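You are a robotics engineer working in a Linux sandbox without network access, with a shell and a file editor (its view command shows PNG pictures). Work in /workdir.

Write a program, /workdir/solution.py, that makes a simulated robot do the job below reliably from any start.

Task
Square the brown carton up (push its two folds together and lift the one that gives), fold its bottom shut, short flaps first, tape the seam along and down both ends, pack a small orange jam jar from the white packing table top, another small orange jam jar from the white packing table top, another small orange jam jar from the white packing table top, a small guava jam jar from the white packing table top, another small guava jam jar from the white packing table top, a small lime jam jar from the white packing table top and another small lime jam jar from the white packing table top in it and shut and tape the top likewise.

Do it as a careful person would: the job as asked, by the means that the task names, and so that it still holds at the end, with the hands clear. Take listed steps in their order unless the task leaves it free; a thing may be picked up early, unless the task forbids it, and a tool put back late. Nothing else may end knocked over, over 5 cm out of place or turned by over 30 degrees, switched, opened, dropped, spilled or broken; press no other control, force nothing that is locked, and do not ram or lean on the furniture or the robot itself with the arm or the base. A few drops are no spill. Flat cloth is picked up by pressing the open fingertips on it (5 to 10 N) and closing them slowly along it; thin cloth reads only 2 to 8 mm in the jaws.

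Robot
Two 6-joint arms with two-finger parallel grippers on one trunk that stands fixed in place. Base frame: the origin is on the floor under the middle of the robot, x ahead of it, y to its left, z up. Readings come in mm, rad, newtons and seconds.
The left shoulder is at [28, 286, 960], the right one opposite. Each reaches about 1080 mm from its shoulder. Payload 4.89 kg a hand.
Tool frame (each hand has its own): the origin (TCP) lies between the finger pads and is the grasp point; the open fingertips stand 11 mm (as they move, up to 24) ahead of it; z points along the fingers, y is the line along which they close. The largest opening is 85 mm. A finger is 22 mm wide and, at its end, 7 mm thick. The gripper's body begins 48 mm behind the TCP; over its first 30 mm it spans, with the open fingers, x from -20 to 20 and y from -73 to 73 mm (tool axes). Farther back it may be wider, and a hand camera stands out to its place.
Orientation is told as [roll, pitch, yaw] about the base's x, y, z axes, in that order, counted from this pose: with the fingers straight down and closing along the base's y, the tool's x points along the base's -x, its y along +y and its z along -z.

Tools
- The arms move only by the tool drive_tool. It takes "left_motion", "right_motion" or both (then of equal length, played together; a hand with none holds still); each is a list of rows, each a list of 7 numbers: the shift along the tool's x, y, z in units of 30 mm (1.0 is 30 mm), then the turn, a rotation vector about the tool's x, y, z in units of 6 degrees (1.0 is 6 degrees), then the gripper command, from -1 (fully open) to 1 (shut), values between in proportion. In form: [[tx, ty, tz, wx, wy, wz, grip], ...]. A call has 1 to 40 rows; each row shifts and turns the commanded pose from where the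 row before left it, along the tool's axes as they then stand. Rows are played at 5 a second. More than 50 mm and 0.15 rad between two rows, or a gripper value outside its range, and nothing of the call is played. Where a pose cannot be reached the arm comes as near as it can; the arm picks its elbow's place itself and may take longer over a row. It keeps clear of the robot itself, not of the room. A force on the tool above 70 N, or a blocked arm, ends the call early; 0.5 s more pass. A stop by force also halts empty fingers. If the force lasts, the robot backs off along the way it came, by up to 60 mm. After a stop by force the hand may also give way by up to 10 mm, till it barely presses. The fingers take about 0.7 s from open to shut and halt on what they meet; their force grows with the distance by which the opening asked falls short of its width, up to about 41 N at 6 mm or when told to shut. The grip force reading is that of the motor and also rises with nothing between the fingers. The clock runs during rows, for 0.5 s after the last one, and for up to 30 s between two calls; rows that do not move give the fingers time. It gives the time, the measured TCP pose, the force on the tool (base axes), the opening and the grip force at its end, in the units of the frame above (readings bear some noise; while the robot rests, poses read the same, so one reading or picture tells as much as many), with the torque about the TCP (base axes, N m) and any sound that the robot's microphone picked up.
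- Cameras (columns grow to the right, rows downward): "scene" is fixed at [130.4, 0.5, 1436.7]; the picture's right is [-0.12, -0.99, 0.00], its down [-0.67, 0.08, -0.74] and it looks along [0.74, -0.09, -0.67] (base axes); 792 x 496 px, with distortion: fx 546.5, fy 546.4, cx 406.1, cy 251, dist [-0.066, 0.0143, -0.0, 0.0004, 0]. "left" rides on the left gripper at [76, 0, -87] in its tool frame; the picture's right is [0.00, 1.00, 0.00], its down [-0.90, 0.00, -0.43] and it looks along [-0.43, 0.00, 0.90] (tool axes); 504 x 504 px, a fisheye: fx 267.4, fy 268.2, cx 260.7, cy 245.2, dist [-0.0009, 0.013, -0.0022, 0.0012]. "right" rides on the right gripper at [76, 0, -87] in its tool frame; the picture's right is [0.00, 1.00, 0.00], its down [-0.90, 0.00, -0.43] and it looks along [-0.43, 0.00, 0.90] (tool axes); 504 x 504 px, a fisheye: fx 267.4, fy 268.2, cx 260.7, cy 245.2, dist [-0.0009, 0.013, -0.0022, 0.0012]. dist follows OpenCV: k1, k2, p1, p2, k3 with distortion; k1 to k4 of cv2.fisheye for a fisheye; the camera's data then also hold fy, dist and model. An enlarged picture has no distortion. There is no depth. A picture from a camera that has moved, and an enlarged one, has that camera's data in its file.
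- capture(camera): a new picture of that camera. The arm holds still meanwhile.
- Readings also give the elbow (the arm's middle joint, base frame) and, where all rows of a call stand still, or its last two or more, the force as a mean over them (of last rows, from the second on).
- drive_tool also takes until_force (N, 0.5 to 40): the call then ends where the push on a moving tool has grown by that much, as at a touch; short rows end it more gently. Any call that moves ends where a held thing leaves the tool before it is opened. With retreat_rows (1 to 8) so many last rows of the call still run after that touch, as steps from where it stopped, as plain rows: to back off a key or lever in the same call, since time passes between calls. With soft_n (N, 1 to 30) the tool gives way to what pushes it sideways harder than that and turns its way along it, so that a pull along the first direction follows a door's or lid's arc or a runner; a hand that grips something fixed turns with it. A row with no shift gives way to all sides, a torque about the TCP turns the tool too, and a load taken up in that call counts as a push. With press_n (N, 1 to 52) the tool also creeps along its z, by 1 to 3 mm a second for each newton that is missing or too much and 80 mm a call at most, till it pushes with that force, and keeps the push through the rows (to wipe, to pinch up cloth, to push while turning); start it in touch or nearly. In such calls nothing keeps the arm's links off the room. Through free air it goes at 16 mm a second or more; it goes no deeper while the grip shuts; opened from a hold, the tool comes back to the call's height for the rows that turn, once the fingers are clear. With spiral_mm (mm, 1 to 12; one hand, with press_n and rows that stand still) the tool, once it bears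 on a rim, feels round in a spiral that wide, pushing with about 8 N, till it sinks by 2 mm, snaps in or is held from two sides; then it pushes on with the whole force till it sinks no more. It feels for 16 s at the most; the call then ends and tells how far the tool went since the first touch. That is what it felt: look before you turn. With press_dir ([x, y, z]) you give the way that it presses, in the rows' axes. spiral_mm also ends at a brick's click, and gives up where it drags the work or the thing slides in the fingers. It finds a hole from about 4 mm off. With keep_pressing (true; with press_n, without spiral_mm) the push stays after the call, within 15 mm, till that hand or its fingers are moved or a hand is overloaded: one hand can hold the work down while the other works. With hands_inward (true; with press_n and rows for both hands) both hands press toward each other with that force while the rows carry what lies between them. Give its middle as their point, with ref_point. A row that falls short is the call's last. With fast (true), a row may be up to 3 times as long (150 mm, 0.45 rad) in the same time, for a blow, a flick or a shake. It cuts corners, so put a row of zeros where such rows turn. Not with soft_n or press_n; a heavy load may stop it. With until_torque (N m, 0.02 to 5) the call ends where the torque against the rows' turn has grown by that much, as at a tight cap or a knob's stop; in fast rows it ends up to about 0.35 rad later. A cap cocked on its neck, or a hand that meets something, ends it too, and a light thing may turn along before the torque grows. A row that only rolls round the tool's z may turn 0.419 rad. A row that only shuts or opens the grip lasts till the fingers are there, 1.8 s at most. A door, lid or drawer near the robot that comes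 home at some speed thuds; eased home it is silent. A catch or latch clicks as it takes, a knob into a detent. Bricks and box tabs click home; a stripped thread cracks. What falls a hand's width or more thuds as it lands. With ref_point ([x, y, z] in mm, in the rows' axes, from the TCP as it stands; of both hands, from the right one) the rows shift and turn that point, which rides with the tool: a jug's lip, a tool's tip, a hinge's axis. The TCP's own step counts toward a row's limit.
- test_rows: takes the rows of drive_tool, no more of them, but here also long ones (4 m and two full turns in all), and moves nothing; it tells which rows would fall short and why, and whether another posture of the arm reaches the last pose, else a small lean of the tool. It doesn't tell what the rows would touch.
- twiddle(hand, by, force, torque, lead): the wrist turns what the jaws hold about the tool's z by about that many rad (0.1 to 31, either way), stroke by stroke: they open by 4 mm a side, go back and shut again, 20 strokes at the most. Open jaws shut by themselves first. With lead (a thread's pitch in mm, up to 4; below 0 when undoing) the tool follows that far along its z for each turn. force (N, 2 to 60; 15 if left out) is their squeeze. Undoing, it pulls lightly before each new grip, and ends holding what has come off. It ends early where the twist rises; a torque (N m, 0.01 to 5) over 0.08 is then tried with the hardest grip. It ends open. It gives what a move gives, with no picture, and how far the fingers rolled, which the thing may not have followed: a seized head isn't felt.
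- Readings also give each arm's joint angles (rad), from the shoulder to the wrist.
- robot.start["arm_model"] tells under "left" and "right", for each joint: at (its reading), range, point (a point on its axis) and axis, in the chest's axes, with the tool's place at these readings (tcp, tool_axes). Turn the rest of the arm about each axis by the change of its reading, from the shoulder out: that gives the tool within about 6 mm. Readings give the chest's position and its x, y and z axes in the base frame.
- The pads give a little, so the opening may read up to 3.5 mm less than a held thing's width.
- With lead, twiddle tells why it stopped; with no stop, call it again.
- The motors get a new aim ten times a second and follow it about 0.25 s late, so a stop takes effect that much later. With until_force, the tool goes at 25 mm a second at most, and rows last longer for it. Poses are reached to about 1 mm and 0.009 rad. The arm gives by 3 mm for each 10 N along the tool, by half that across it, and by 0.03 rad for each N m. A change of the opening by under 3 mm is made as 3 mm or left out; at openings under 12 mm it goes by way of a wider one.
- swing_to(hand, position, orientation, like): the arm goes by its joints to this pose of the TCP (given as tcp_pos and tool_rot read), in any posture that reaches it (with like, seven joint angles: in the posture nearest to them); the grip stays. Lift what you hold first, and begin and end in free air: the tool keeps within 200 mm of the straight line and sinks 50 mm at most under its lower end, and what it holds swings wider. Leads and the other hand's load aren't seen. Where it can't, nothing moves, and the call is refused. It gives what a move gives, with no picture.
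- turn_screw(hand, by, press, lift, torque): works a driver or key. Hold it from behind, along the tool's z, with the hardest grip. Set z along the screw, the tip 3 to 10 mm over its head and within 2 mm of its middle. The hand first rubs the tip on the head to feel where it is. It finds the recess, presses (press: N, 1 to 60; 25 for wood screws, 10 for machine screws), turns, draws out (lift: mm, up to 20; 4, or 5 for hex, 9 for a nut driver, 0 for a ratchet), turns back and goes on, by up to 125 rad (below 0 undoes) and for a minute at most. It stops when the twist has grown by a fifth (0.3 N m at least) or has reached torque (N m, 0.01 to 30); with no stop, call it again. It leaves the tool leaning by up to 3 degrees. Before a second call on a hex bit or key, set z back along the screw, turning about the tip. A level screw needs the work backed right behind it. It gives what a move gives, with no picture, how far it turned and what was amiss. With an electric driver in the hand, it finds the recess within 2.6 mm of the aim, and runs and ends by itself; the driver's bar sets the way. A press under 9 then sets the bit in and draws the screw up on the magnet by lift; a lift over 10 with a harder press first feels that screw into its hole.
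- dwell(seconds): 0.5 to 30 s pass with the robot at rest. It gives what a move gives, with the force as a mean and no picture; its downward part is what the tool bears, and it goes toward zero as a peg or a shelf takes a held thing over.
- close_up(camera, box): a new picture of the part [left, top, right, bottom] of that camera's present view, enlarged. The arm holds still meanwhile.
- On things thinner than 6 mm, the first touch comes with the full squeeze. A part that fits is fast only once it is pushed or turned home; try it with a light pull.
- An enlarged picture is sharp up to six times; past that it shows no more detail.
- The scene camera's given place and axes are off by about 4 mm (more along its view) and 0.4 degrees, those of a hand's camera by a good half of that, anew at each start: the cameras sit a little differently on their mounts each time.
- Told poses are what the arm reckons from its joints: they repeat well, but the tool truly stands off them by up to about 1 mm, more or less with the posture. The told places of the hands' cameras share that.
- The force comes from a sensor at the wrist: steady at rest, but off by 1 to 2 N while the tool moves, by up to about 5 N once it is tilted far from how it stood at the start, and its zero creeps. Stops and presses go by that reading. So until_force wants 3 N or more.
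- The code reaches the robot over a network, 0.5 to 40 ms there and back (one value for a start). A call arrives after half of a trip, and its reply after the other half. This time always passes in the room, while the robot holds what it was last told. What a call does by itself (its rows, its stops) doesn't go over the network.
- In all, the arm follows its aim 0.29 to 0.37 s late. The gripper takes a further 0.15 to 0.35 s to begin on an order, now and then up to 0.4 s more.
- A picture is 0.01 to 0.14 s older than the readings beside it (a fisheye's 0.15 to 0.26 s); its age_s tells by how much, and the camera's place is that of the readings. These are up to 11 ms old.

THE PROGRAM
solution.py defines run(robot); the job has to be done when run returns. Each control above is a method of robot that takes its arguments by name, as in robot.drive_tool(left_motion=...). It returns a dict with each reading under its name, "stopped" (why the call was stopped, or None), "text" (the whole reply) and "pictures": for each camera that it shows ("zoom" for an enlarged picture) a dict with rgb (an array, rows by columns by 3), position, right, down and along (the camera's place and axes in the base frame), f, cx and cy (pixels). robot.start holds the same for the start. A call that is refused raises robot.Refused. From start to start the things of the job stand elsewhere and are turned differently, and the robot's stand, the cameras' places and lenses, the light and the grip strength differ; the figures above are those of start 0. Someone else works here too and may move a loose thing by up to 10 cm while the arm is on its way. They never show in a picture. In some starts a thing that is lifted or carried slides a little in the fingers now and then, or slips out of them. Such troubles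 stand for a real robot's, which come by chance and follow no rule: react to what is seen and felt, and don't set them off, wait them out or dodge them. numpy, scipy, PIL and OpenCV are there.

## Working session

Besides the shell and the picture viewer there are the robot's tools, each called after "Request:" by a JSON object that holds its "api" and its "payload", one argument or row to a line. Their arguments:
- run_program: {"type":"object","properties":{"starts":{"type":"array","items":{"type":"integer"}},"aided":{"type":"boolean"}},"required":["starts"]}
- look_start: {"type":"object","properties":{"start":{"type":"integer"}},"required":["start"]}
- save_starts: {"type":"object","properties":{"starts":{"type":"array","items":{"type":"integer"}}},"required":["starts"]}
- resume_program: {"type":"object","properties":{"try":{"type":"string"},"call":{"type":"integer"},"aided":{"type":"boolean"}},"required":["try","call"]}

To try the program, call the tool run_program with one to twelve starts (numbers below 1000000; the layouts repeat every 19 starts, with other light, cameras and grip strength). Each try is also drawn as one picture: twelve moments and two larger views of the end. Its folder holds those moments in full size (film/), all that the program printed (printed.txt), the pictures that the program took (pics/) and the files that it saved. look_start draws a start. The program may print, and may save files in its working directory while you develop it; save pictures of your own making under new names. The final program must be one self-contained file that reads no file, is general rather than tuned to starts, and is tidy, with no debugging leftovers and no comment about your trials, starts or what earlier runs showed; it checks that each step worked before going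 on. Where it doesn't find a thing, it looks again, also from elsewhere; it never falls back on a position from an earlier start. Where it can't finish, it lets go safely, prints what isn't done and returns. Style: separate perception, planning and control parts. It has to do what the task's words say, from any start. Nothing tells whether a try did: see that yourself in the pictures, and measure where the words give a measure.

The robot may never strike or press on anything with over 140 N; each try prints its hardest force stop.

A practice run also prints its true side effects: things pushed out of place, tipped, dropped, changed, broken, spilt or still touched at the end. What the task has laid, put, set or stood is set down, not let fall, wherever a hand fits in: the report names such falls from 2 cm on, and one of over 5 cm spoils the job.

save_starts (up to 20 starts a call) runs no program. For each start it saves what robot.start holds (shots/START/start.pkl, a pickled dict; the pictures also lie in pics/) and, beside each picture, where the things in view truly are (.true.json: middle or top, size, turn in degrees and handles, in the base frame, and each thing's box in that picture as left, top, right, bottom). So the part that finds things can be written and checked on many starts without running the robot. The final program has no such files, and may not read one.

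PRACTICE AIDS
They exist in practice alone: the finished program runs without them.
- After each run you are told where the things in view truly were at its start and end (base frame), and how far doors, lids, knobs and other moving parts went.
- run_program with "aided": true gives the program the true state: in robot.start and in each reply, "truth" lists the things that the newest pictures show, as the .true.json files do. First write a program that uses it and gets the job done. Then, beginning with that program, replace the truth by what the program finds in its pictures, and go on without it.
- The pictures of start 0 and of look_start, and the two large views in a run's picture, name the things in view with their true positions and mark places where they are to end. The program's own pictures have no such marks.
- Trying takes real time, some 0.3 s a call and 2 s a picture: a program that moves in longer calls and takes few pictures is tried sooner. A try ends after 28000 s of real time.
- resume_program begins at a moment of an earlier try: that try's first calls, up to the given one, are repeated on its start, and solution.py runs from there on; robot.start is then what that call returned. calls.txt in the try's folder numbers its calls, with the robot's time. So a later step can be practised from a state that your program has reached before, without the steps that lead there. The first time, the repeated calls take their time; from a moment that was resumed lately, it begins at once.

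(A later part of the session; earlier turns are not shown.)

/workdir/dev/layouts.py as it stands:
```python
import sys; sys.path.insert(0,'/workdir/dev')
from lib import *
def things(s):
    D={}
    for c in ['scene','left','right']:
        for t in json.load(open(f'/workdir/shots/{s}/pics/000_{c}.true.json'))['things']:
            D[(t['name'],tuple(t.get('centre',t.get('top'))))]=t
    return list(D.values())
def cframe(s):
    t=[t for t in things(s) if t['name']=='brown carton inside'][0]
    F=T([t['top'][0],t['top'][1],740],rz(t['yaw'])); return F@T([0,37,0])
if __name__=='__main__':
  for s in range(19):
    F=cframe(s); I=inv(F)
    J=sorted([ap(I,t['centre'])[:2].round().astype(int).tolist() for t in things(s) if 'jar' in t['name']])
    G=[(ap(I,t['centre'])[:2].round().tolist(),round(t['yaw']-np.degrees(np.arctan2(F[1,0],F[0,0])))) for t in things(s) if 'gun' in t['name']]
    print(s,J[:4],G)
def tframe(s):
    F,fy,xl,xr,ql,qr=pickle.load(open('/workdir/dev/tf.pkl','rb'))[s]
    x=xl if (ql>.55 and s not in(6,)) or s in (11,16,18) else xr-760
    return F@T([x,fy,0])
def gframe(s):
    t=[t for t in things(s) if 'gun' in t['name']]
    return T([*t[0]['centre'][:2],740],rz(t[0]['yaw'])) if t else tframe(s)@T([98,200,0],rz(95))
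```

```bash
cd /workdir && cat src/p0_geometry.py src/p1_model.py
```

```text
import itertools

import cv2
import numpy as np
from scipy.optimize import least_squares
from scipy.spatial.transform import Rotation

HANDS = ('left', 'right')
DOWN = np.diag([-1.0, 1.0, -1.0])
UP = np.array([0.0, 0.0, 1.0])


class Trouble(Exception):
    """A step could not be done, or did not hold up to its check."""


# ----------------------------------------------------------------------------
# Geometry: poses are 4 x 4 matrices, lengths in mm, angles in degrees
# ----------------------------------------------------------------------------

def vec(*v):
    return np.array(v, float)


def unit(v):
    v = np.asarray(v, float)
    return v / np.linalg.norm(v, axis=-1, keepdims=True)


def sin(a):
    return np.sin(np.radians(a))


def cos(a):
    return np.cos(np.radians(a))


def rx(a):
    return np.array([[1, 0, 0], [0, cos(a), -sin(a)], [0, sin(a), cos(a)]])


def ry(a):
    return np.array([[cos(a), 0, sin(a)], [0, 1, 0], [-sin(a), 0, cos(a)]])


def rz(a):
    return np.array([[cos(a), -sin(a), 0], [sin(a), cos(a), 0], [0, 0, 1]])


def pose(p=(0, 0, 0), R=None):
    M = np.eye(4)
    M[:3, 3] = p
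    if R is not None:
        M[:3, :3] = R
    return M


def shift(x=0.0, y=0.0, z=0.0):
    return pose((x, y, z))


def turn(R):
    return pose(R=R)


def inv(M):
    return pose(-M[:3, :3].T @ M[:3, 3], M[:3, :3].T)


def apply(M, points):
    return np.asarray(points, float) @ M[:3, :3].T + M[:3, 3]


def heading(M):
    return np.degrees(np.arctan2(M[1, 0], M[0, 0]))


def wrap(a, period=360.0):
    return (a + period / 2) % period - period / 2


def rotvec(R):
    return Rotation.from_matrix(R).as_rotvec()


def blend(a, b, s):
    step = Rotation.from_rotvec(s * rotvec(a[:3, :3].T @ b[:3, :3])).as_matrix()
    return pose(a[:3, 3] * (1 - s) + b[:3, 3] * s, a[:3, :3] @ step)


def aim_tool(p, z, x):
    """Tool pose at p with its fingers along z and its camera side toward x."""
    z = unit(z)
    x = unit(np.asarray(x, float) - z * (z @ x))
    return pose(p, np.c_[x, np.cross(z, x), z])


def segment_gap(a, b, c, d):
    """Distance between the segments a-b and c-d, over any leading axes."""
    u, v, w = b - a, d - c, a - c
    uu, uv, vv = (u * u).sum(-1) + 1e-9, (u * v).sum(-1), (v * v).sum(-1) + 1e-9
    uw, vw = (u * w).sum(-1), (v * w).sum(-1)
    s = np.clip((uv * vw - vv * uw) / (uu * vv - uv * uv + 1e-9), 0, 1)
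    t = np.clip((uv * s + vw) / vv, 0, 1)
    s = np.clip((uv * t - uw) / uu, 0, 1)
    return np.linalg.norm(w + s[..., None] * u - t[..., None] * v, axis=-1)


# ----------------------------------------------------------------------------
# The robot's own shape and joints
# ----------------------------------------------------------------------------

FINGER = 11.0
CAMERA_AT = vec(76, 0, -87)
CAMERA_AXES = np.c_[[0, 1, 0], [-0.9035, 0, -0.4286], [-0.4286, 0, 0.9035]]


def tip_length(gap):
    """How far the fingertips stand ahead of the grasp point at this opening."""
    return float(np.interp(gap, [0, 30, 45, 60, 85], [24, 23.7, 22.3, 19, 11]))


class Solid:
    """A convex obstacle, bounded by planes."""

    def __init__(self, frame, low, high, cuts=()):
        planes = [(-np.eye(3)[i], -low[i]) for i in range(3)] + [(np.eye(3)[i], high[i]) for i in range(3)]
        planes += [(unit(n), unit(n) @ p) for n, p in cuts]
        self.normals = np.array([frame[:3, :3] @ n for n, _ in planes])
        self.offsets = np.array([d for _, d in planes]) + self.normals @ frame[:3, 3]

    def distance(self, points):
        d = points @ self.normals.T - self.offsets
        return np.maximum(d.max(-1), np.linalg.norm(np.maximum(d[..., :6], 0), axis=-1))


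class Arm:
    """Joints and bounding capsules of one arm; poses are given in the work frame."""

    UPPER, FORE, SIDE, DROP, TOOL = 425.0, 392.0, 134.0, 100.0, 242.0
    LIMITS = np.array([[-2.967, 2.967], [-1.658, 1.954], [0.035, 2.862], [-1.152, 4.764], [0.0, 2.967],
                       [-3.054, 3.054]])
    LINK_RADII = [62, 60, 52, 58, 42, 41, 41, 40]
    HAND = [((0, -48, -62), (0, 48, -62), 23), ((40, 0, -110), (83, 0, -96), 19), ((-38, 0, -88), (-38, 0, -105), 19)]
    FIRST_MOVING = 4
    SELF_PAIRS = np.array([(a, b) for a in range(5, 13) for b in range(3)] + [(a, 4) for a in range(8, 13)] + [(4, 0)])

    def __init__(self, hand, chest):
        self.sign = 1.0 if hand == 'left' else -1.0
        self.chest = chest
        self.root = vec(60, 420 * self.sign, 0)
        self.beam = Solid(chest, (-120, -555, -260), (160, 555, -162))

    @property
    def place(self):
        return apply(self.chest, self.root)

    def joints(self, poses):
        """Joint angles for tool poses, and by how many mm each pose lies out of reach."""
        M, s = inv(self.chest) @ np.asarray(poses), self.sign
        t = M[:, :3, 2]
        W = M[:, :3, 3] - self.TOOL * t - self.root
        r = np.hypot(W[:, 0], W[:, 1])
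        az = np.arctan2(W[:, 1], W[:, 0]) + s * np.arcsin(np.minimum(1, self.SIDE / r))
        d, a = np.c_[np.cos(az), np.sin(az), 0 * az], np.c_[-np.sin(az), np.cos(az), 0 * az]
        q5 = np.arccos(np.clip(-s * (t * a).sum(1), -1, 1))
        ps = np.arctan2((t * d).sum(1), t[:, 2]) - np.pi / 2
        e = np.sin(ps)[:, None] * d + np.cos(ps)[:, None] * UP
        P = W - self.DROP * e
        x, z = (P * d).sum(1), P[:, 2]
        q3 = np.arccos(np.clip((x * x + z * z - self.UPPER ** 2 - self.FORE ** 2) / (2 * self.UPPER * self.FORE), -1, 1))
        q2 = np.arctan2(x, z) - np.arctan2(self.FORE * np.sin(q3), self.UPPER + self.FORE * np.cos(q3))
        q4 = (q2 + q3 + np.pi / 2 - ps + 1.3) % (2 * np.pi) - 1.3
        q6 = np.arctan2(-s * (t * np.cross(-e, M[:, :3, 0])).sum(1), -(e * M[:, :3, 0]).sum(1))
        beyond = np.maximum(np.hypot(x, z) - self.UPPER - self.FORE, self.SIDE + 40 - r)
        return np.c_[-s * az, q2, q3, q4, q5, q6], beyond

    def chain(self, q):
        """Tool poses and the links' end points for rows of joint angles."""
        s, az = self.sign, -self.sign * q[:, 0]
        d, inward = np.c_[np.cos(az), np.sin(az), 0 * az], -s * np.c_[-np.sin(az), np.cos(az), 0 * az]

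        def ray(angle):
            return np.sin(angle)[:, None] * d + np.cos(angle)[:, None] * UP

        B = self.root + 0 * d
        E = B + self.UPPER * ray(q[:, 1])
        W1 = E + self.FORE * ray(q[:, 1] + q[:, 2])
        ps = q[:, 1] + q[:, 2] - q[:, 3] + np.pi / 2
        e = ray(ps)
        t = np.sin(q[:, 4:5]) * ray(ps + np.pi / 2) + np.cos(q[:, 4:5]) * inward
        W2 = W1 + self.SIDE * inward
        W = W2 + self.DROP * e
        x = -e * np.cos(q[:, 5:6]) + s * np.cross(t, e) * np.sin(q[:, 5:6])
        M = np.tile(np.eye(4), (len(q), 1, 1))
        M[:, :3] = np.stack([x, np.cross(t, x), t, W + self.TOOL * t], -1)
        links = np.array([(B - 130 * UP, B), (B, B + 150 * inward), (B + 138 * inward, E + 138 * inward),
                          (E + 150 * inward, E), (E + 7 * inward, W1 + 7 * inward), (W1 - 10 * inward, W2),
                          (W2 - 20 * e, W), (W - 20 * t, W + 122 * t)])
        return self.chest @ M, apply(self.chest, links.transpose(2, 0, 1, 3))

    def capsules(self, q, gap, held=()):
        """End points and radii: eight links, three parts of the hand, two fingers, then what is held."""
        M, links = self.chain(q)
        fingers = [((0, k * (gap / 2 + 4), tip_length(gap) - 9), (0, k * (gap / 4 + 26), -40), 9) for k in (1, -1)]
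        parts = self.HAND + fingers + list(held)
        ends = np.array([p[:2] for p in parts], float)
        hand = np.einsum('nij,ckj->ncki', M[:, :3, :3], ends) + M[:, None, None, :3, 3]
        return np.concatenate([links, hand], 1), np.array(self.LINK_RADII + [p[2] for p in parts], float)

    def own_margin(self, q, ends, radii):
        """Room in mm before the arm meets itself, its stand, a joint's end or a stretched wrist."""
        a, b = self.SELF_PAIRS.T
        body = segment_gap(ends[:, a, 0], ends[:, a, 1], ends[:, b, 0], ends[:, b, 1]) - radii[a] - radii[b]
        stand = self.beam.distance(ends[:, 5:]).min(-1) - radii[5:]
        limit = np.minimum(q - self.LIMITS[:, 0], self.LIMITS[:, 1] - q).min(1)
        return np.min([body.min(1) - 30, stand.min(1) - 30, 250 * (limit - 0.04), 250 * (q[:, 4] - 0.25)], 0)
```

```bash
cd /workdir && cat dev/lib.py dev/steps.py
```

```text
import numpy as np, json, pickle, os
from scipy.spatial.transform import Rotation as Rot
R0=np.diag([-1.,1.,-1.])
A=np.array
def rx(d): return Rot.from_euler('x',d,degrees=True).as_matrix()
def ry(d): return Rot.from_euler('y',d,degrees=True).as_matrix()
def rz(d): return Rot.from_euler('z',d,degrees=True).as_matrix()
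def unit(v): v=A(v,float); return v/np.linalg.norm(v)
def T(p=(0,0,0),R=np.eye(3)):
    M=np.eye(4); M[:3,:3]=R; M[:3,3]=p; return M
def inv(M): return T(-M[:3,:3].T@M[:3,3],M[:3,:3].T)
def ap(M,p): return A(p,float)@M[:3,:3].T+M[:3,3]
def tool(p,z,y=None,x=None):
    z=unit(z)
    if y is not None: y=A(y,float); y=unit(y-z*(y@z)); x=np.cross(y,z)
    else: x=A(x,float); x=unit(x-z*(x@z)); y=np.cross(z,x)
    return T(p,np.c_[x,y,z])
def down(p,yaw): return T(p,rz(yaw)@R0)
def rv(R): return Rot.from_matrix(R).as_rotvec()
def mr(v): return Rot.from_rotvec(v).as_matrix()
def lerp(a,b,s): return T(a[:3,3]*(1-s)+b[:3,3]*s, a[:3,:3]@mr(s*rv(a[:3,:3].T@b[:3,:3])))
def grip_of(gap): return float(np.clip(1-2*gap/85.,-1,1))
H=('left','right')
np.set_printoptions(precision=1,suppress=True,linewidth=200)
_log=[None]
def print(*a,**k):
    import builtins
    if os.path.exists('.link'):
        if _log[0] is None: _log[0]=open('log.txt','w')
        builtins.print(*a,file=_log[0],flush=True)
    else: builtins.print(*a,**k)
def short(t):
    t=t or ''
    t=t.replace("; the commanded pose now lies on the row's line, as far along as the tool got",'').replace('the force on the tool changed by as much as was asked','TOUCH').replace(' (1 is at the shoulder)','').replace('out of reach, approached as far as the arm can','OOR')
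    return t[:170]
class Rig:
    def __init__(s,robot,grip=None):
        s.robot=robot; s.r=robot.start; s.n=0; s.F=np.eye(4); s.verbose=True
        s.g={h:(grip_of(s.r[h+'_finger_gap']) if s.r[h+'_finger_force']<3 else 1.) for h in H}
        if grip: s.g.update(grip)
        s.truth=s.r.get('truth'); s.cmd={h:s.base_pose(h) for h in H}; s.hist={}; s.mem={}
    def keep(s):
        s.hist[s.n]=({h:s.cmd[h].copy() for h in H},dict(s.g),s.F.copy(),dict(s.mem))
        pickle.dump(s.hist,open('state.pkl','wb'))
    def resume(s,run,n):
        import glob
        s.hist={k:v for k,v in pickle.load(open(glob.glob(f'/workdir/runs/{run:03d}_*')[0]+'/state.pkl','rb')).items() if k<=n}
        s.cmd,s.g,s.F,s.mem=s.hist[max(s.hist)]; s.cmd=dict(s.cmd); s.g=dict(s.g); s.mem=dict(s.mem); s.n=n
    def aim(s,h): return inv(s.F)@s.cmd[h]
    def sync(s,h): s.cmd[h]=s.base_pose(h)
    def by(s,h,d): M=s.aim(h); M[:3,3]+=d; return M
    def call(s,name,**k):
        r=getattr(s.robot,name)(**k); s.n+=1
        if 'left_tcp_pos' in r: s.r=r
        if 'truth' in r: s.truth=r['truth']
        return r
    def base_pose(s,h): return T(s.r[h+'_tcp_pos'],Rot.from_euler('xyz',s.r[h+'_tool_rot']).as_matrix()@R0)
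    def pose(s,h): return inv(s.F)@s.base_pose(h)
    def pos(s,h): return s.pose(h)[:3,3]
    def force(s,h): return s.F[:3,:3].T@A(s.r[h+'_contact_force'])
    def q(s,h): return A(s.r[h+'_joint angles'])
    def say(s,tag=''):
        print(f"[{s.n}] t={s.r['time']:.0f} {tag}",*[f"{h[0].upper()} p{s.pos(h)} f{s.force(h)} g{s.r[h+'_finger_gap']:.1f}/{s.r[h+'_finger_force']:.0f}" for h in H],*[short(l) for l in s.r['text'].split('\n') if not any(l.startswith(k) for k in ('time','chest','left_','right_','left joints','right joints'))],flush=True)
    def go(s,left=None,right=None,v=150,w=40,gl=None,gr=None,tag='',hold=0,**kw):
        """left/right: pose or list of poses (equal count) in frame F; v mm/s, w deg/s"""
        P={}
        for h,x in (('left',left),('right',right)):
            if x is not None: P[h]=[s.aim(h)]+([x] if np.ndim(x)==2 else list(x))
        for h,g in (('left',gl),('right',gr)):
            if g is not None: s.g[h]=grip_of(g)
        n=max(len(p) for p in P.values())
        for h in P: P[h]+= [P[h][-1]]*(n-len(P[h]))
        seq={h:[P[h][0]] for h in P}
        for i in range(n-1):
            k=1
            for h in P:
                a,b=P[h][i:i+2]
                k=max(k,np.linalg.norm(a[:3,3]-b[:3,3])/min(v/5,48),np.linalg.norm(rv(a[:3,:3].T@b[:3,:3]))/min(np.radians(w)/5,.145))
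            k=int(np.ceil(k-1e-6))
            for h in P: seq[h]+=[lerp(P[h][i],P[h][i+1],(j+1)/k) for j in range(k)]
        for h in P: seq[h]+=[seq[h][-1]]*hold
        N=len(seq[h])-1
        for i0 in range(0,N,40):
            a={}
            for h in P:
                rows=[]
                for i in range(i0,min(N,i0+40)):
                    D=inv(seq[h][i])@seq[h][i+1]
                    rows.append([*map(float,D[:3,3]/30),*map(float,np.degrees(rv(D[:3,:3]))/6),s.g[h]])
                a[h+'_motion']=rows
            r=s.call('drive_tool',**a,**kw)
            for h in P:
                s.cmd[h]=s.F@seq[h][min(N,i0+40)]
                if r['stopped']:
                    m=s.pose(h); c=[lerp(seq[h][i],seq[h][i+1],f) for i in range(i0,min(N,i0+40)) for f in np.linspace(0,1,21)]
                    s.cmd[h]=s.F@min(c,key=lambda M:np.linalg.norm(M[:3,3]-m[:3,3])+60*np.linalg.norm(M[:3,:3]-m[:3,:3]))
                if 'press_n' in kw or 'soft_n' in kw: s.sync(h)
            if r['stopped']:
                for h in H:
                    if h not in P: s.sync(h)
            s.keep()
            if r['stopped']: break
        if s.verbose: s.say(tag)
        return r
    def grip(s,left=None,right=None,rows=1,tag='grip'):
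        a={}
        for h,g in (('left',left),('right',right)):
            if g is not None: s.g[h]=grip_of(g); a[h+'_motion']=[[0,0,0,0,0,0,s.g[h]]]*rows
        r=s.call('drive_tool',**a); s.keep()
        if s.verbose: s.say(tag)
        return r
    def swing(s,h,M,like=None):
        B=s.F@M; k={} if like is None else {'like':[float(x) for x in like]}
        r=s.call('swing_to',hand=h,position=B[:3,3].tolist(),orientation=Rot.from_matrix(B[:3,:3]@R0).as_euler('xyz').tolist(),**k)
        s.cmd[h]=B; s.keep()
        if s.verbose: s.say('swing')
        return r
    def shot(s,cam): return s.call('capture',camera=cam)['pictures'][cam]
    def camera(s,cam):
        if cam=='scene': return s.scene
        B=s.base_pose(cam); d=dict(s.hand_cam[cam]); R=B[:3,:3]
        d.update(position=ap(B,[76,0,-87]),right=R@A([0,1,0]),down=R@A([-.9035,0,-.4286]),along=R@A([-.4286,0,.9035])); return d
    def zoom(s,cam,p,rad):
        c=s.camera(cam); pb=ap(s.F,p); uv=project(c,pb); d=np.linalg.norm(pb-c['position']); k=rad*c['f']/d
        W,Hh=(792,496) if cam=='scene' else (504,504)
        kx=k*W/Hh
        box=[int(max(0,uv[0]-kx)),int(max(0,uv[1]-k)),int(min(W,uv[0]+kx)),int(min(Hh,uv[1]+k))]
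        try: return s.call('close_up',camera=cam,box=box)['pictures']['zoom']
        except s.robot.Refused as e: print('refused zoom',box,e)
    def setup(s,start):
        d=pickle.load(open(f'/workdir/shots/{start}/start.pkl','rb'))
        s.scene=d['pictures']['scene']; s.hand_cam=d['pictures']; s.model=d['arm_model']
        s.t0=[t for c in ('scene','left','right') for t in json.load(open(f'/workdir/shots/{start}/pics/000_{c}.true.json'))['things']]
    def show(s,*keys):
        for t in s.truth or []:
            if any(k in t['name'] for k in keys):
                o=t['name'].replace('brown carton','C')
                for k in ('centre','top','pivot'):
                    if k in t: o+=f" {k[0]}{ap(inv(s.F),t[k])}"
                if 'axis' in t: o+=f" ax{np.round(100*s.F[:3,:3].T@A(t['axis']))}"
                if 'yaw' in t: o+=f" yaw{t['yaw']-np.degrees(np.arctan2(s.F[1,0],s.F[0,0])):.0f}"
                for k in ('size','tilt','now','foot_top_z'):
                    if k in t: o+=f" {k}={t[k]}"
                for k in t:
                    if k not in ('name','centre','top','pivot','axis','yaw','size','tilt','now','foot_top_z','handles','moves','shut_open','box'): o+=f" {k}={t[k]}"
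                print('     ',o)
    def end(s): s.call('close_up',camera='left',box=[240,470,270,500])
    def body(s,name='brown carton'):
        for t in s.truth:
            if t['name']==name: return f"c{ap(inv(s.F),t['centre'])} yaw{t['yaw']-np.degrees(np.arctan2(s.F[1,0],s.F[0,0])):.0f} tilt{t['tilt']}"
    def angles(s):
        print('      ',s.body(),' '.join(f"{''.join(w[0] for w in t['name'].split()[2:])}={t['now']:.1f}" for t in sorted(s.truth or [],key=lambda t:t['name'].split()[-2:]+t['name'].split()) if 'now' in t))
def project(c,P):
    d=A(P,float)-A(c['position']); x,y,z=d@A(c['right']),d@A(c['down']),d@A(c['along'])
    m=c.get('model'); k=c.get('dist')
    if m=='fisheye':
        r=np.hypot(x,y)+1e-9; t=np.arctan2(r,z); td=t*(1+k[0]*t**2+k[1]*t**4+k[2]*t**6+k[3]*t**8); a,b=x/r*td,y/r*td
    else:
        a,b=x/z,y/z
        if m:
            r2=a*a+b*b; g=1+k[0]*r2+k[1]*r2**2+k[4]*r2**3
            a,b=a*g+2*k[2]*a*b+k[3]*(r2+2*a*a),b*g+k[2]*(r2+2*b*b)+2*k[3]*a*b
    return np.stack([c['cx']+c['f']*a,c['cy']+c.get('fy',c['f'])*b],-1)
def ray(c,uv):
    uv=A(uv,float); a=(uv[...,0]-c['cx'])/c['f']; b=(uv[...,1]-c['cy'])/c.get('fy',c['f']); m=c.get('model'); k=c.get('dist')
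    if m=='fisheye':
        td=np.hypot(a,b)+1e-9; t=td.copy()
        for _ in range(8): t=td/(1+k[0]*t**2+k[1]*t**4+k[2]*t**6+k[3]*t**8)
        x,y,z=a/td*np.sin(t),b/td*np.sin(t),np.cos(t)
    else:
        x,y=a,b
        if m:
            for _ in range(8):
                r2=x*x+y*y; g=1+k[0]*r2+k[1]*r2**2+k[4]*r2**3
                x,y=(a-2*k[2]*x*y-k[3]*(r2+2*x*x))/g,(b-k[2]*(r2+2*y*y)-2*k[3]*x*y)/g
        z=np.ones_like(x)
    d=x[...,None]*A(c['right'])+y[...,None]*A(c['down'])+z[...,None]*A(c['along'])
    return d/np.linalg.norm(d,axis=-1,keepdims=True)
def on_z(c,uv,z):
    d=ray(c,uv); p=A(c['position']); return p+d*((z-p[2])/d[...,2])[...,None]
def load(f):
    from PIL import Image
    c=json.load(open(f[:-4]+'.json')); c['rgb']=A(Image.open(f).convert('RGB')); return c
def look_from(cam_pos,target,up_hint):
    """tool pose whose camera stands at cam_pos and looks at target; up_hint = picture's up"""
    al=unit(A(target,float)-A(cam_pos,float)); dn=-A(up_hint,float); dn=unit(dn-al*(dn@al)); rt=np.cross(dn,al)
    C=np.c_[[0,1,0],[-.9035,0,-.4286],[-.4286,0,.9035]]
    R=np.c_[rt,dn,al]@C.T; R=Rot.from_matrix(R).as_matrix()
    return T(A(cam_pos,float)-R@A([76,0,-87]),R)
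ROLLER=A([141.5,-50.5,29])
def gunpose(c,heading,theta):
    """gun frame with roller centre at c, travelling along heading (deg), nose theta deg ahead of straight down"""
    R=rz(heading)@ry(-theta)@np.c_[[0,0,-1],[-1,0,0],[0,1,0]]
    return T(A(c,float)-R@ROLLER,R)
from lib import *
from layouts import *
from kin import *
def tipoff(gap): return float(np.interp(gap,[0,30,45,60,85],[24,23.7,22.3,19,11]))
def drag(g,C,goal):
    """C, goal: flat carton frames in table frame"""
    P=lambda F,z:(F@down([-50,0,z+9+19],0),F@down([170,0,z+12+19],0))
    l,r=P(C,120); g.go(left=l,right=r,gl=60,gr=60,v=200)
    l,r=P(C,8); g.go(left=l,right=r)
    l,r=P(C,-3); g.go(left=l,right=r,v=25,hold=1,tag='press')
    l,r=P(goal,-3); g.go(left=l,right=r,v=60,w=15,tag='dragged')
    l,r=P(goal,60); g.go(left=l,right=r)
def fold_hands(C,th,sig,bx,pre=0):
    """fingertip edges on the end walls; th corner angle, sig slope of the front wall, bx x of lower right hinge"""
    a=np.radians(th-sig); s=np.radians(sig); w=A([np.cos(a),0,np.sin(a)]); n=A([-np.sin(a),0,np.cos(a)])
    B=A([bx,0,3.5+np.interp(sig,[0,10],[0,3])]); L=B+210*A([-np.cos(s),0,np.sin(s)]); Rf=B+140*w
    t=np.interp(th,[35,95],[0,30])
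    cl=L+3.5*n+np.interp(th,[35,95],[0,10])*w; cl[2]=max(cl[2]-np.interp(th,[35,60],[5.5,0]),1.5+22*np.sin(np.radians(t)))
    cr=Rf-3.5*n; cr[2]=max(1.5,cr[2]-np.interp(th,[2,15,60],[6,6,16])); cr[0]-=pre
    if th-sig>90: cr[0]+=16*np.tan(a-np.pi/2)
    return C@T(cl,ry(-t))@T([-11,0,23.7],R0), C@T(cr)@T([11,0,23.7],R0@rz(g_right_yaw))
g_right_yaw=0
def square(g,C,over=137,shift=90):
    l,r=fold_hands(C,2,0,105); sl,sr=C@T([-7,0,0])@inv(C)@l,C@T([7,0,0])@inv(C)@r
    up=T([0,0,70]); g.go(left=up@sl,right=up@sr,gl=30,gr=30); g.go(left=sl,right=sr,v=80)
    g.go(left=l,v=20); g.go(right=C@T([-15,0,0])@inv(C)@r,until_force=6,v=10,tag='touch')
    d=(inv(C)@r)[0,3]-(inv(C)@g.aim('right'))[0,3]; print('slack',d)
    g.go(right=fold_hands(C,2,0,105,d+25)[1],v=25,tag='pushed'); g.zoom('scene',ap(C,[70,0,40]),200); g.angles()
    def path(pts):
        P=[fold_hands(C,th,sg,105+np.interp(th,[25,80],[0,shift]),np.interp(th,[2,8,16,30,50],[d+25,d+22,d+8,d,0])) for th,sg in pts]
        g.go(left=[p[0] for p in P],right=[p[1] for p in P],v=60,hold=2,tag=str(pts[-1])); g.angles()
    path([(t,0) for t in (5,8,12,16)]); path([(t,0) for t in (20,25,30,35,40)]); path([(t,0) for t in range(45,70,5)]); path([(t,0) for t in range(70,96,5)])
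    path([(95+s,s) for s in np.linspace(0,over-95,4)[1:]/2]); path([(95+s,s) for s in np.linspace((over-95)/2,over-95,4)[1:]]); g.zoom('scene',ap(C,[70,0,80]),200)
    path([(95+s,s) for s in np.linspace(over-95,0,8)[1:]])
    g.go(left=g.by('left',C[:3,:3]@[-20,0,10]),right=g.by('right',C[:3,:3]@[40,0,0]),v=40); g.angles()
def turn_path(K0,K1,n=9,half=(108.5,113.5,73.5),clear=10):
    """carton centre frames from K0 to K1, kept clear of the table"""
    P=[]
    for s in np.linspace(0,1,n+1):
        K=lerp(K0,K1,s); K[2,3]=np.abs(K[2,:3])@A(half)+clear; P.append(K)
    return P
def stand_up(g,K0,K1,cam=1):
    """K: carton centre frame, x along long wall, y toward top flaps, z from front to back wall"""
    z=A([0,np.sin(np.radians(55)),-np.cos(np.radians(55))])
    G=tool([-106.75,-92,-15],z,y=[cam,0,0])
    g.go(left=K0@G@T([0,0,-120]),gl=50,v=200,w=60); g.go(left=K0@G,v=80)
    g.grip(left=0)
    g.go(left=[K@G for K in turn_path(K0,K1)],v=100,w=35,tag='turned')
    g.go(left=K1@G,v=20,tag='down'); g.grip(left=40)
    g.go(left=K1@G@T([0,0,-80]))
def pivots(g):
    return {''.join(w[0] for w in t['name'].split()[2:]):(ap(inv(g.F),t['pivot']),g.F[:3,:3].T@A(t['axis'])) for t in g.truth if 'pivot' in t}
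def flap_tool(Hf,th,r,tau,off=0,y=0,w=11,tip=24,spin=0):
    """Hf: hinge frame (x inward, z up). Fingertip corner on the flap's outer face at radius r"""
    a=np.radians(th); b=np.radians(tau); d=A([np.sin(a),0,np.cos(a)]); n=A([-np.cos(a),0,np.sin(a)]); m=A([np.cos(b),0,np.sin(b)])
    P=r*d+(1.75+off+w*abs(n@m))*n+A([0,y,0])
    return Hf@T(P,ry(-tau))@T([0,0,tip],R0@rz(spin))
def hinges(g):
    """hinge frames (x inward, z up) of the four upper flaps from truth, keys l r f b"""
    P=pivots(g); up=[k for k in P if len(k)==3]; zt=max(P[k][0][2] for k in up); out={}
    up=[k for k in up if P[k][0][2]>zt-20]; c=np.mean([P[k][0] for k in up],0)
    for k in up:
        p,a=P[k]; x=np.cross(a,[0,0,1]); x=unit(x*np.sign(x@(c-p))); out[k[0]]=T(p,np.c_[x,np.cross([0,0,1],x),[0,0,1]])
    return out
def frame_from_truth(g):
    Hs=hinges(g); L=[Hs[k] for k in 'fb' if k in Hs]
    t=[t for t in g.truth if t['name']=='brown carton inside'][0]; c=ap(inv(g.F),t['top']); yaw=t['yaw']-np.degrees(np.arctan2(g.F[1,0],g.F[0,0]))
    if len(L)==2: c=(L[0][:3,3]+L[1][:3,3])/2
    return T([c[0],c[1],L[0][2,3]-4],rz(yaw%180))
def hinge(K,side):
    yaw,d,z={'near':(0,106.75,0),'far':(180,106.75,0),'right':(90,71.75,4),'left':(-90,71.75,4)}[side]
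    return K@T([0,0,z],rz(yaw))@T([-d,0,0])
def open_tool(Hf,th,r,tau,off=0,y=0,spin=90):
    M=flap_tool(Hf,th,r,tau,off,y,w=3.5,tip=11,spin=spin); M[:3,3]+=46*Hf[:3,:3]@A([np.cos(np.radians(tau)),0,np.sin(np.radians(tau))]); return M
def close_paths(K):
    N,Fa,Rr,Lf=[hinge(K,s) for s in('near','far','right','left')]; I=np.interp
    a=lambda th,tau,off=0:open_tool(N,th,I(th,[50,90],[55,60.5]),tau,off,-20,-90)
    b=lambda th,off=0:flap_tool(Fa,th,I(th,[40,90],[53,47]),I(th,[0,90],[15,40]),off)
    bl=lambda th,off=0:flap_tool(Lf,th,I(th,[40,90],[58,48]),I(th,[0,90],[15,42]),off,-50)
    ar=lambda th,off=0:open_tool(Rr,th,I(th,[20,90],[55,26]),I(th,[0,90],[10,0]),off,-55,90)
    return a,b,bl,ar
def close_flaps(g,K,look):
    a,b,bl,ar=close_paths(K); up=T([0,0,70])
    g.go(left=up@b(0,25),right=up@a(0,25,25),gl=0,gr=85,v=200,w=60)
    g.go(left=b(0,25),right=a(0,25,25)); 
    th=range(0,51,10); g.go(left=[b(t) for t in th],right=[a(t,25) for t in th],v=50,hold=1); look()
    th=range(60,101,10); g.go(left=[b(t) for t in th],right=[a(t,25) for t in th],v=50,hold=1); look()
    g.go(right=[a(97,t) for t in (15,7,0)],v=50,hold=1,tag='bridged')
    g.go(left=[b(70),T([0,0,100])@b(70)],v=100); look()
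    g.go(left=[up@bl(0,25),bl(0,25)],v=200,w=60)
    g.go(left=[bl(t) for t in range(0,51,10)],v=50,hold=1); look()
    g.go(left=[bl(t) for t in range(60,91,10)]+[bl(90,-2)],v=50,hold=1); look()
    g.go(right=[g.by('right',[0,0,110]),up@ar(0,25),ar(0,25)],v=200,w=60); g.angles()
    g.go(right=[ar(t) for t in range(0,51,10)],v=50,hold=1); look()
    g.go(right=[ar(t) for t in range(60,91,10)]+[ar(90,-3)],v=50,hold=1); look()
    g.go(left=g.by('left',[-60,0,100])); look()
GR=T([-45,-15,33],ry(-20)@R0@rz(180))
def two_tips(K,P1,P2,lean):
    """fingertips' lower corners at P1,P2 (K frame); tool leans to the right of P1->P2, camera on that side"""
    P1,P2=A(P1,float),A(P2,float); d=unit(P2-P1); gap=np.linalg.norm(P2-P1)-7
    side=unit(np.cross(d,[0,0,1])); upv=np.cross(side,d); a=np.radians(lean)
    z=-(np.cos(a)*upv+np.sin(a)*side); x=np.cos(a)*side-np.sin(a)*upv
    return K@tool((P1+P2)/2-11*x-tipoff(gap)*z,z,x=x),gap
def gun_from_truth(g):
    t=[t for t in g.truth if 'gun' in t['name']][0]; return inv(g.F)@T([*t['centre'][:2],740],rz(t['yaw']))
def roller_cmd(c,n,N,th):
    """commanded roller centre (x,z) that puts the real one at c with push N against normal n"""
    a=np.radians(th+10); soft=A([np.cos(a),np.sin(a)]); n=A(n,float); t=np.radians(th)
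    off=2*A([np.sin(t),-np.cos(t)])-2.9*A([np.cos(t),np.sin(t)])
    return A(c,float)-N*(0.3*n+1.6*soft*(soft@n))-off
S1=12*np.radians(25); S2=S1+8.3; S3=S2+12*np.radians(65); SEND=2*S3+210
def seam_point(s):
    """roller centre and normal at path length s; s=0 at the near wall's top edge, S3 at the start of the top"""
    nn=lambda b:A([-np.cos(b),np.sin(b)]); p1=A([-108.5,-1.75]); p2=A([-105,5.75])
    if s<0: return p1+[-12,s],nn(0)
    if s<S1: return p1+12*nn(s/12),nn(s/12)
    if s<S2: return p1+(p2-p1)*(s-S1)/8.3+12*nn(S1/12),nn(S1/12)
    if s<S3: b=(s-8.3)/12; return p2+12*nn(b),nn(b)
    if s<=SEND/2: return p2+[s-S3,12],A([0,1.])
    p,n=seam_point(SEND-s); return p*[-1,1],n*[-1,1]
```

```bash
cd /workdir && cat dev/layouts.py dev/kin.py dev/ov.py dev/rect.py lg mz; for r in 011 015 016 017 018 027 028 029; do echo "=== $r"; cat runs/${r}_*/solution.py; done
```

```text
import sys; sys.path.insert(0,'/workdir/dev')
from lib import *
def things(s):
    D={}
    for c in ['scene','left','right']:
        for t in json.load(open(f'/workdir/shots/{s}/pics/000_{c}.true.json'))['things']:
            D[(t['name'],tuple(t.get('centre',t.get('top'))))]=t
    return list(D.values())
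def cframe(s):
    t=[t for t in things(s) if t['name']=='brown carton inside'][0]
    F=T([t['top'][0],t['top'][1],740],rz(t['yaw'])); return F@T([0,37,0])
if __name__=='__main__':
  for s in range(19):
    F=cframe(s); I=inv(F)
    J=sorted([ap(I,t['centre'])[:2].round().astype(int).tolist() for t in things(s) if 'jar' in t['name']])
    G=[(ap(I,t['centre'])[:2].round().tolist(),round(t['yaw']-np.degrees(np.arctan2(F[1,0],F[0,0])))) for t in things(s) if 'gun' in t['name']]
    print(s,J[:4],G)
def tframe(s):
    F,fy,xl,xr,ql,qr=pickle.load(open('/workdir/dev/tf.pkl','rb'))[s]
    x=xl if (ql>.55 and s not in(6,)) or s in (11,16,18) else xr-760
    return F@T([x,fy,0])
def gframe(s):
    t=[t for t in things(s) if 'gun' in t['name']]
    return T([*t[0]['centre'][:2],740],rz(t[0]['yaw'])) if t else tframe(s)@T([98,200,0],rz(95))
from lib import *
SIDE={'left':1,'right':-1}
LIM=A([[-2.967,2.967],[-1.658,1.954],[.035,2.862],[-1.152,4.764],[-2.967,2.967],[-3.054,3.054]])
Z=A([0,0,1.])
def chain(h,q):
    s=SIDE[h]; ph=-s*q[0]; d=A([np.cos(ph),np.sin(ph),0]); a=A([-np.sin(ph),np.cos(ph),0]); inn=-s*a
    u=lambda t:np.sin(t)*d+np.cos(t)*Z
    B=A([60,420.*s,960]); E=B+425*u(q[1]); W1=E+392*u(q[1]+q[2]); ps=q[1]+q[2]-q[3]+np.pi/2
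    e=u(ps); t=np.sin(q[4])*u(ps+np.pi/2)+np.cos(q[4])*inn; W=W1+134*inn+100*e
    x=mr(-s*t*q[5])@(-e)
    return dict(B=B,E=E,W1=W1,W=W,e=e,t=t,inn=inn,M=T(W+242*t,np.c_[x,np.cross(t,x),t]))
def ik(h,M,flip=1):
    s=SIDE[h]; t=M[:3,2]; W=M[:3,3]-242*t-A([60,420.*s,960]); r=np.hypot(W[0],W[1])
    if r<=134: return None
    ph=np.arctan2(W[1],W[0])+s*np.arcsin(134/r); d=A([np.cos(ph),np.sin(ph),0]); a=A([-np.sin(ph),np.cos(ph),0])
    q5=flip*np.arccos(np.clip(-s*(t@a),-1,1)); ps=np.arctan2(flip*(t@d),flip*t[2])-np.pi/2
    e=np.sin(ps)*d+np.cos(ps)*Z; P=W-100*e; x,z=P@d,P[2]; c=(x*x+z*z-425**2-392**2)/(2*425*392)
    if abs(c)>1: return None
    q3=np.arccos(c); q1=np.arctan2(x,z)-np.arctan2(392*np.sin(q3),425+392*c); q4=(q1+q3+np.pi/2-ps+1.3)%(2*np.pi)-1.3
    q6=np.arctan2(-s*t@np.cross(-e,M[:3,0]),-e@M[:3,0])
    return A([-s*ph,q1,q3,q4,q5,q6])
def q7(q): return [q[0],q[1],0,*q[2:]]
def q6(q): return A([q[0],q[1],*q[3:]])
if __name__=='__main__':
    np.set_printoptions(precision=3)
    for s in (0,8,16):
        d=pickle.load(open(f'/workdir/shots/{s}/start.pkl','rb'))
        for h in H:
            m=d['arm_model'][h]; q=q6(m['at']); c=chain(h,q); M=T(A(m['tcp'])+[0,0,960],A(m['tool_axes']).T)
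            print(c['M'][:3,3]-M[:3,3],np.abs(c['M']-M)[:3,:3].max().round(4),ik(h,M)-q)
def capsules(h,q):
    c=chain(h,q); i=c['inn']; B,E,W1,W,e,t,M=[c[k] for k in('B','E','W1','W','e','t','M')]
    W2=W1+134*i
    return {'base':(B-130*Z,B,62),'shoulder':(B,B+150*i,60),'upper':(B+138*i,E+138*i,52),'elbow':(E+150*i,E,58),'fore':(E+7*i,W1+7*i,42),
      'w1':(W1-10*i,W2,41),'w2':(W2-20*e,W,41),'w3':(W-20*t,W+140*t,40),
      'knuckle':(ap(M,[0,-30,-55]),ap(M,[0,30,-55]),24),'finger':(ap(M,[0,0,-30]),ap(M,[0,0,10]),15),
      'cam':(ap(M,[40,0,-110]),ap(M,[83,0,-96]),19),'box':(ap(M,[-38,0,-88]),ap(M,[-38,0,-105]),19)}
def segdist(a,b,c,d):
    u,v,w=b-a,d-c,a-c; A_,B_,C_,D_,E_=u@u,u@v,v@v,u@w,v@w; den=A_*C_-B_*B_
    s=np.clip((B_*E_-C_*D_)/den,0,1) if den>1e-6 else 0.
    t=np.clip((B_*s+E_)/C_,0,1); s=np.clip((B_*t-D_)/A_,0,1)
    return np.linalg.norm(w+s*u-t*v)
def gap(p,q): return segdist(p[0],p[1],q[0],q[1])-p[2]-q[2]
def boxgap(cap,F,lo,hi):
    P=ap(inv(F),np.linspace(cap[0],cap[1],9)); return np.linalg.norm(np.maximum(0,np.maximum(A(lo)-P,P-A(hi))),axis=1).min()-cap[2]
FAR=('w1','w2','w3','knuckle','finger','cam','box')
def selfgap(h,q):
    C=capsules(h,q); o=[]
    for a in FAR:
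        for b in ('base','shoulder','upper'): o.append((gap(C[a],C[b]),a+'-'+b))
        o.append((boxgap(C[a],np.eye(4),[-120,-555,700],[160,555,798]),a+'-beam'))
    for a in ('knuckle','finger','cam','box'): o.append((gap(C[a],C['fore']),a+'-fore'))
    o.append((gap(C['fore'],C['base']),'fore-base'))
    return min(o)
def limgap(q): return np.minimum(q-LIM[:,0],LIM[:,1]-q).min()
def pairgap(ql,qr):
    L,R=capsules('left',ql),capsules('right',qr)
    return min((gap(L[a],R[b]),a+'/'+b) for a in L for b in R)
from steps import *
import cv2,glob
def overlay(f,lines,out,scale=2,crop=None,gain=1.5):
    c=load(f); im=cv2.resize(np.clip(c['rgb']*gain,0,255).astype(np.uint8),None,fx=scale,fy=scale,interpolation=cv2.INTER_CUBIC)
    for P,col in lines:
        uv=(project(c,A(P,float))+.5)*scale-.5; cv2.polylines(im,[np.round(uv*16).astype(np.int32)],False,col,1,cv2.LINE_AA,4)
    if crop: im=im[crop[1]*scale:crop[3]*scale,crop[0]*scale:crop[2]*scale]
    from PIL import Image; Image.fromarray(im).save(out)
def state(run,n):
    h=pickle.load(open(glob.glob(f'/workdir/runs/{run:03d}_*')[0]+'/state.pkl','rb')); return h[max(k for k in h if k<=n)]
def circ(M,c,r,z): t=np.linspace(0,2*np.pi,40); return ap(M,np.c_[c[0]+r*np.cos(t),c[1]+r*np.sin(t),z+0*t])
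import sys; sys.path.insert(0,'/workdir/dev')
from lib import *
import cv2
def rect(c,F,x0,x1,y0,y1,z,s=3,grid=10):
    xs=np.arange(x0,x1,1/s); ys=np.arange(y1,y0,-1/s); X,Y=np.meshgrid(xs,ys)
    uv=project(c,ap(F,np.stack([X,Y,np.full_like(X,z)],-1))).astype(np.float32)
    im=cv2.remap(c['rgb'],uv[...,0],uv[...,1],cv2.INTER_LINEAR)
    if grid:
        for x in range(int(np.ceil(x0/grid))*grid,int(x1),grid):
            for y in range(int(np.ceil(y0/grid))*grid,int(y1),grid):
                cv2.circle(im,(int((x-x0)*s),int((y1-y)*s)),2 if x%(5*grid)==0 and y%(5*grid)==0 else 1,(0,0,255),-1)
            if x%(5*grid)==0 or (x1-x0)/grid<15: cv2.putText(im,str(x),(int((x-x0)*s),12),0,.4,(0,255,255))
        for y in range(int(np.ceil(y0/grid))*grid,int(y1),grid):
            if y%(5*grid)==0 or (y1-y0)/grid<15: cv2.putText(im,str(y),(0,int((y1-y)*s)),0,.4,(0,255,255))
    return im
def save(f,im): cv2.imwrite(f,im[...,::-1])
#!/bin/bash
d=$(ls -d /workdir/runs/* | tail -${2:-1} | head -1); echo $d; cut -c1-${W:-230} $d/log.txt | tail -${1:-60}
#!/bin/bash
# mz cols width [indices of zoom pictures of the last run, python slice]
d=$(ls -d /workdir/runs/* | tail -1)
python3 - "$d" "$1" "$2" "${3:-:-1}" <<'P'
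import sys,glob,subprocess
d,c,w,sl=sys.argv[1:]
F=sorted(f for f in glob.glob(d+'/pics/*.png') if not f.split('/')[-1].startswith('000'))
F=[F[i] for i in eval(sl)] if sl[0]=='[' else eval('F['+sl+']')
subprocess.run(['python3','/workdir/mont.py','/workdir/view/m.png',c,w]+F); print([f.split('/')[-1] for f in F])
P
=== 011
import sys,time; sys.path.insert(0,'/workdir/dev')
from steps import *
def run(robot):
    g=Rig(robot); g.setup(12); g.F=tframe(12); C=inv(g.F)@cframe(12)
    goal=T([280,150,0])
    drag(g,C,goal); g.zoom('scene',[350,150,0],200); g.angles()
    square(g,goal,over=149)
    g.go(left=g.by('left',[-20,0,200]),right=g.by('right',[0,0,100])); g.zoom('scene',[350,150,60],200); g.angles(); g.show('carton')
    c=[ap(inv(g.F),t['centre']) for t in g.truth if t['name']=='brown carton'][0]
    K0=T([c[0],c[1],73.5]); K1=T([360,150,113.5],rx(-90))
    g.go(left=g.by('left',[0,-200,0]))
    stand_up(g,K0,K1)
    g.zoom('scene',[350,150,100],220); g.angles(); g.show('carton')
    g.end()
=== 015
import sys,time; sys.path.insert(0,'/workdir/dev')
from steps import *
def run(robot):
    g=Rig(robot); g.setup(12); g.resume(11,27)
    K0=T([365.7,144.5,73.5]); K1=T([360,130,113.5],rz(83)@rx(-90))
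    z=A([0,np.sin(np.radians(55)),-np.cos(np.radians(55))]); G=tool([-106.75,-92,-15],z,y=[1,0,0])
    g.go(right=g.by('right',[60,-60,120]))
    g.go(left=[K@G for K in turn_path(K0,K1)],v=100,w=35,tag='turned')
    g.go(left=K1@G,v=20,tag='down'); g.grip(left=40)
    g.go(left=K1@G@T([0,0,-100]))
    def look(): g.zoom('scene',[360,130,150],170); g.angles()
    look(); K=frame_from_truth(g); print(K); g.mem['K']=K
    close_flaps(g,K,look)
    g.end()
=== 016
import sys,time; sys.path.insert(0,'/workdir/dev')
from steps import *
def run(robot):
    g=Rig(robot); g.setup(12); g.resume(15,41)
    def look(): g.zoom('scene',[360,130,150],170); g.angles()
    look(); K=frame_from_truth(g); print(K); g.mem['K']=K
    Lf=hinge(K,'left'); I=np.interp; up=T([0,0,70])
    g.go(right=g.by('right',[0,0,-8]),v=30,hold=2); g.angles()
    bl=lambda th,off=0:flap_tool(Lf,th,I(th,[0,30,90],[67,59,42]),I(th,[0,90],[20,45]),off,0)
    g.go(left=[up@bl(0,25),bl(0,25)],v=200,w=60)
    for t in (0,6,12,18,25,35,45,60,75,90):
        g.go(left=[bl(t)],v=30,hold=2); g.angles()
    look()
    g.end()
=== 017
import sys,time; sys.path.insert(0,'/workdir/dev')
from steps import *
def run(robot):
    g=Rig(robot); g.setup(12); g.resume(16,55); K=g.mem['K']
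    def look(): g.zoom('scene',[360,130,150],170); g.angles()
    Rr=hinge(K,'right'); I=np.interp; up=T([0,0,70])
    g.go(left=g.by('left',[0,0,-8]),v=30,hold=2); g.angles()
    ar=lambda th,off=0:flap_tool(Rr,th,I(th,[0,30,90],[67,62,57]),I(th,[0,90],[15,45]),off,-50,tip=tipoff(50))
    g.go(right=g.by('right',[0,0,110]),v=150); g.angles()
    g.go(right=[up@ar(0,25),ar(0,25)],gr=50,v=200,w=60)
    for t in (0,15,30,50,70,90):
        g.go(right=[ar(t)],v=40,hold=1); g.angles()
    hold=lambda z1,z2,y=14:two_tips(K,[25,y,5.75+z1],[75,-14,5.75+z2],45)[0]
    g.go(right=[hold(7,0,-12),hold(7,0),hold(-3,-3)],v=40,w=20,hold=2); look()
    g.go(left=g.by('left',[-100,0,100])); look()
    g.go(left=T([98,150,220],rz(95-90)@R0),gl=55,v=200,w=60); g.shot('left'); G=gun_from_truth(g); print(G)
    g.go(left=G@GR@T([0,0,-120]),v=200,w=60); g.go(left=G@GR); g.grip(left=0,rows=2)
    g.go(left=T([0,0,150])@G@GR,v=100)
    hand=lambda x,z,th: K@gunpose([x,0,z],0,th)@GR
    g.go(left=T([-130,-40,60])@hand(-150,-45,20),w=40); g.go(left=hand(-150,-45,20),hold=2); look()
    g.zoom('scene',ap(K,[-110,0,-20]),90)
    g.end()
=== 018
import sys,time; sys.path.insert(0,'/workdir/dev')
from steps import *
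def run(robot):
    g=Rig(robot); g.setup(12); g.resume(17,69); K=g.mem['K']
    def look(): g.zoom('scene',[360,130,150],170); g.angles()
    G=inv(g.F)@gframe(12)
    g.go(right=g.by('right',[0,0,-3]),hold=2)
    g.go(left=G@GR@T([0,0,-120]),v=200,w=60); g.go(left=G@GR); g.grip(left=0,rows=2)
    g.go(left=T([0,0,150])@G@GR,v=100)
    hand=lambda x,z,th: K@gunpose([x,0,z],0,th)@GR
    g.go(left=T([-130,-40,60])@hand(-150,-45,20),w=40); g.go(left=hand(-150,-45,20),hold=2); look()
    def near(x=-110,z=-20): g.zoom('scene',ap(K,[x,0,z]),80)
    near()
    g.go(left=hand(-110,-45,20),until_force=4,v=15,tag='touch'); x=(inv(K)@g.aim('left')@inv(GR)@T(ROLLER))[0,3]; print('x',x); x+=1; g.mem['x']=x
    g.go(left=hand(x,-45,20),hold=2); near()
    g.go(left=hand(x,-25,20),v=25,hold=1); g.go(left=hand(x,-2,20),v=25,hold=1); near(); g.angles()
    r=-x-108.5+1
    for a in (30,60,90):
        g.go(left=[hand(-106.5-(r+1)*np.cos(np.radians(b)),3+r*np.sin(np.radians(b)),20-b/4.5) for b in (a-15,a)],v=20,hold=1)
    g.go(left=hand(-80,3+r,0),v=25,hold=1);g.go(left=hand(-50,3+r,0),v=25,hold=1); near(-90,0); g.angles(); g.show('tape')
    g.end()
=== 027
import sys,time; sys.path.insert(0,'/workdir/dev')
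from steps import *
def run(robot):
    g=Rig(robot); g.setup(12); g.resume(18,77); K=g.mem['K']
    p=GR[:3,3]; G2=T(p,ry(-5))@T(-p)@GR
    hand=lambda x,z,th: K@gunpose([x,0,z],0,th)@G2
    def near(x=-110,z=-20,r=80): g.zoom('scene',ap(K,[x,0,z]),r)
    th=lambda s:np.interp(s,[-25,10,40],[0,-25,-35])
    def at(s,N):
        c,n=seam_point(s); return hand(*roller_cmd(c,n,N,th(s)),th(s))
    Nf=lambda s:np.interp(s,[10,28],[4,6])
    g.go(left=at(-35,-4),hold=2,tag='free'); g.shot('left'); g.go(left=at(-35,4),v=20,hold=2,tag='on')
    p=-35
    for s in (-20,-8,0,5,10,15,20,25,32,45,60):
        g.go(left=[at(x,Nf(x)) for x in np.linspace(p,s,3)[1:]],v=35,w=15,hold=1,tag=f's{s}'); p=s
    near(-90,0); g.angles()
    g.end()
=== 028
import sys,time; sys.path.insert(0,'/workdir/dev')
from steps import *
def run(robot):
    g=Rig(robot); g.setup(12); g.resume(27,90); K=g.mem['K']
    p=GR[:3,3]; G2=T(p,ry(-5))@T(-p)@GR
    hand=lambda x,z,th: K@gunpose([x,0,z],0,th)@G2
    def near(x=-110,z=-20,r=80): g.zoom('scene',ap(K,[x,0,z]),r)
    th=lambda s:np.interp(s,[-25,10,40,150,SEND-30],[0,-25,-35,-35,-50])
    def at(s,N,t=None):
        t=th(s) if t is None else t
        c,n=seam_point(s); return hand(*roller_cmd(c,n,N,t),t)
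    Nf=lambda s:np.interp(s,[10,28,SEND-28,SEND-10],[4,6,6,4])
    g.go(right=g.by('right',[0,0,8]),v=30); g.angles(); g.go(right=g.by('right',[20,0,30]),v=50); g.angles()
    hold=lambda z:two_tips(K,[-28,-56,5.75+z],[28,-56,5.75+z],50)[0]
    g.go(right=[T([40,0,0])@hold(30),hold(30)]); g.go(right=hold(-5),v=30,hold=2); g.angles()
    p=45
    for s in [*(S3+A([35,52,70,105,140,175,192,210])),SEND-15,SEND,SEND+15,SEND+30,SEND+45,SEND+58]:
        g.go(left=[at(x,Nf(x)) for x in np.linspace(p,s,5)[1:]],v=40,w=15,hold=1,tag=f's{s:.0f} {seam_point(s)[0]}'); p=s
    near(0,0,140); g.angles()
    for t in (-40,-35,-30,-25,-20,-10):
        r=g.go(left=at(p,3,t),v=40,w=15,hold=1,tag=f't{t}')
        if 'heard' in r['text']: break
    near(100,0,120)
    g.go(left=K@T([15,0,0])@inv(K)@g.aim('left'),v=20,hold=1);g.go(left=K@T([20,0,120])@inv(K)@g.aim('left'),v=60,hold=1)
    near(0,0,170); g.angles()
    g.end()
=== 029
import sys,time; sys.path.insert(0,'/workdir/dev')
from steps import *
def run(robot):
    g=Rig(robot); g.setup(12); g.resume(28,102); K=g.mem['K']
    p=GR[:3,3]; G2=T(p,ry(-5))@T(-p)@GR
    hand=lambda x,z,th: K@gunpose([x,0,z],0,th)@G2
    def near(x=-110,z=-20,r=80): g.zoom('scene',ap(K,[x,0,z]),r)
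    def wall(z,N,t): return hand(*roller_cmd([120.5,z],[1,0],N,t),t)
    g.go(left=[hand(125,22,-50),hand(134,12,-50),wall(-8,-5,-50)],v=40,hold=1)
    g.go(left=wall(-8,4,-50),v=20,hold=1,tag='on')
    for z in (-16,-24,-32,-40,-48,-56): g.go(left=wall(z,4,-50),v=25,hold=1,tag=f'z{z}')
    g.angles()
    for t in (-45,-40,-35,-30,-25,-20):
        r=g.go(left=wall(-56,4,t),v=40,w=15,hold=1,tag=f't{t}')
        if 'heard' in r['text']: break
    g.angles()
    g.go(left=K@T([25,0,0])@inv(K)@g.aim('left'),v=20,hold=1);g.go(left=K@T([10,0,130])@inv(K)@g.aim('left'),v=60,hold=1)
    near(50,30,130); g.angles()
    g.end()
```

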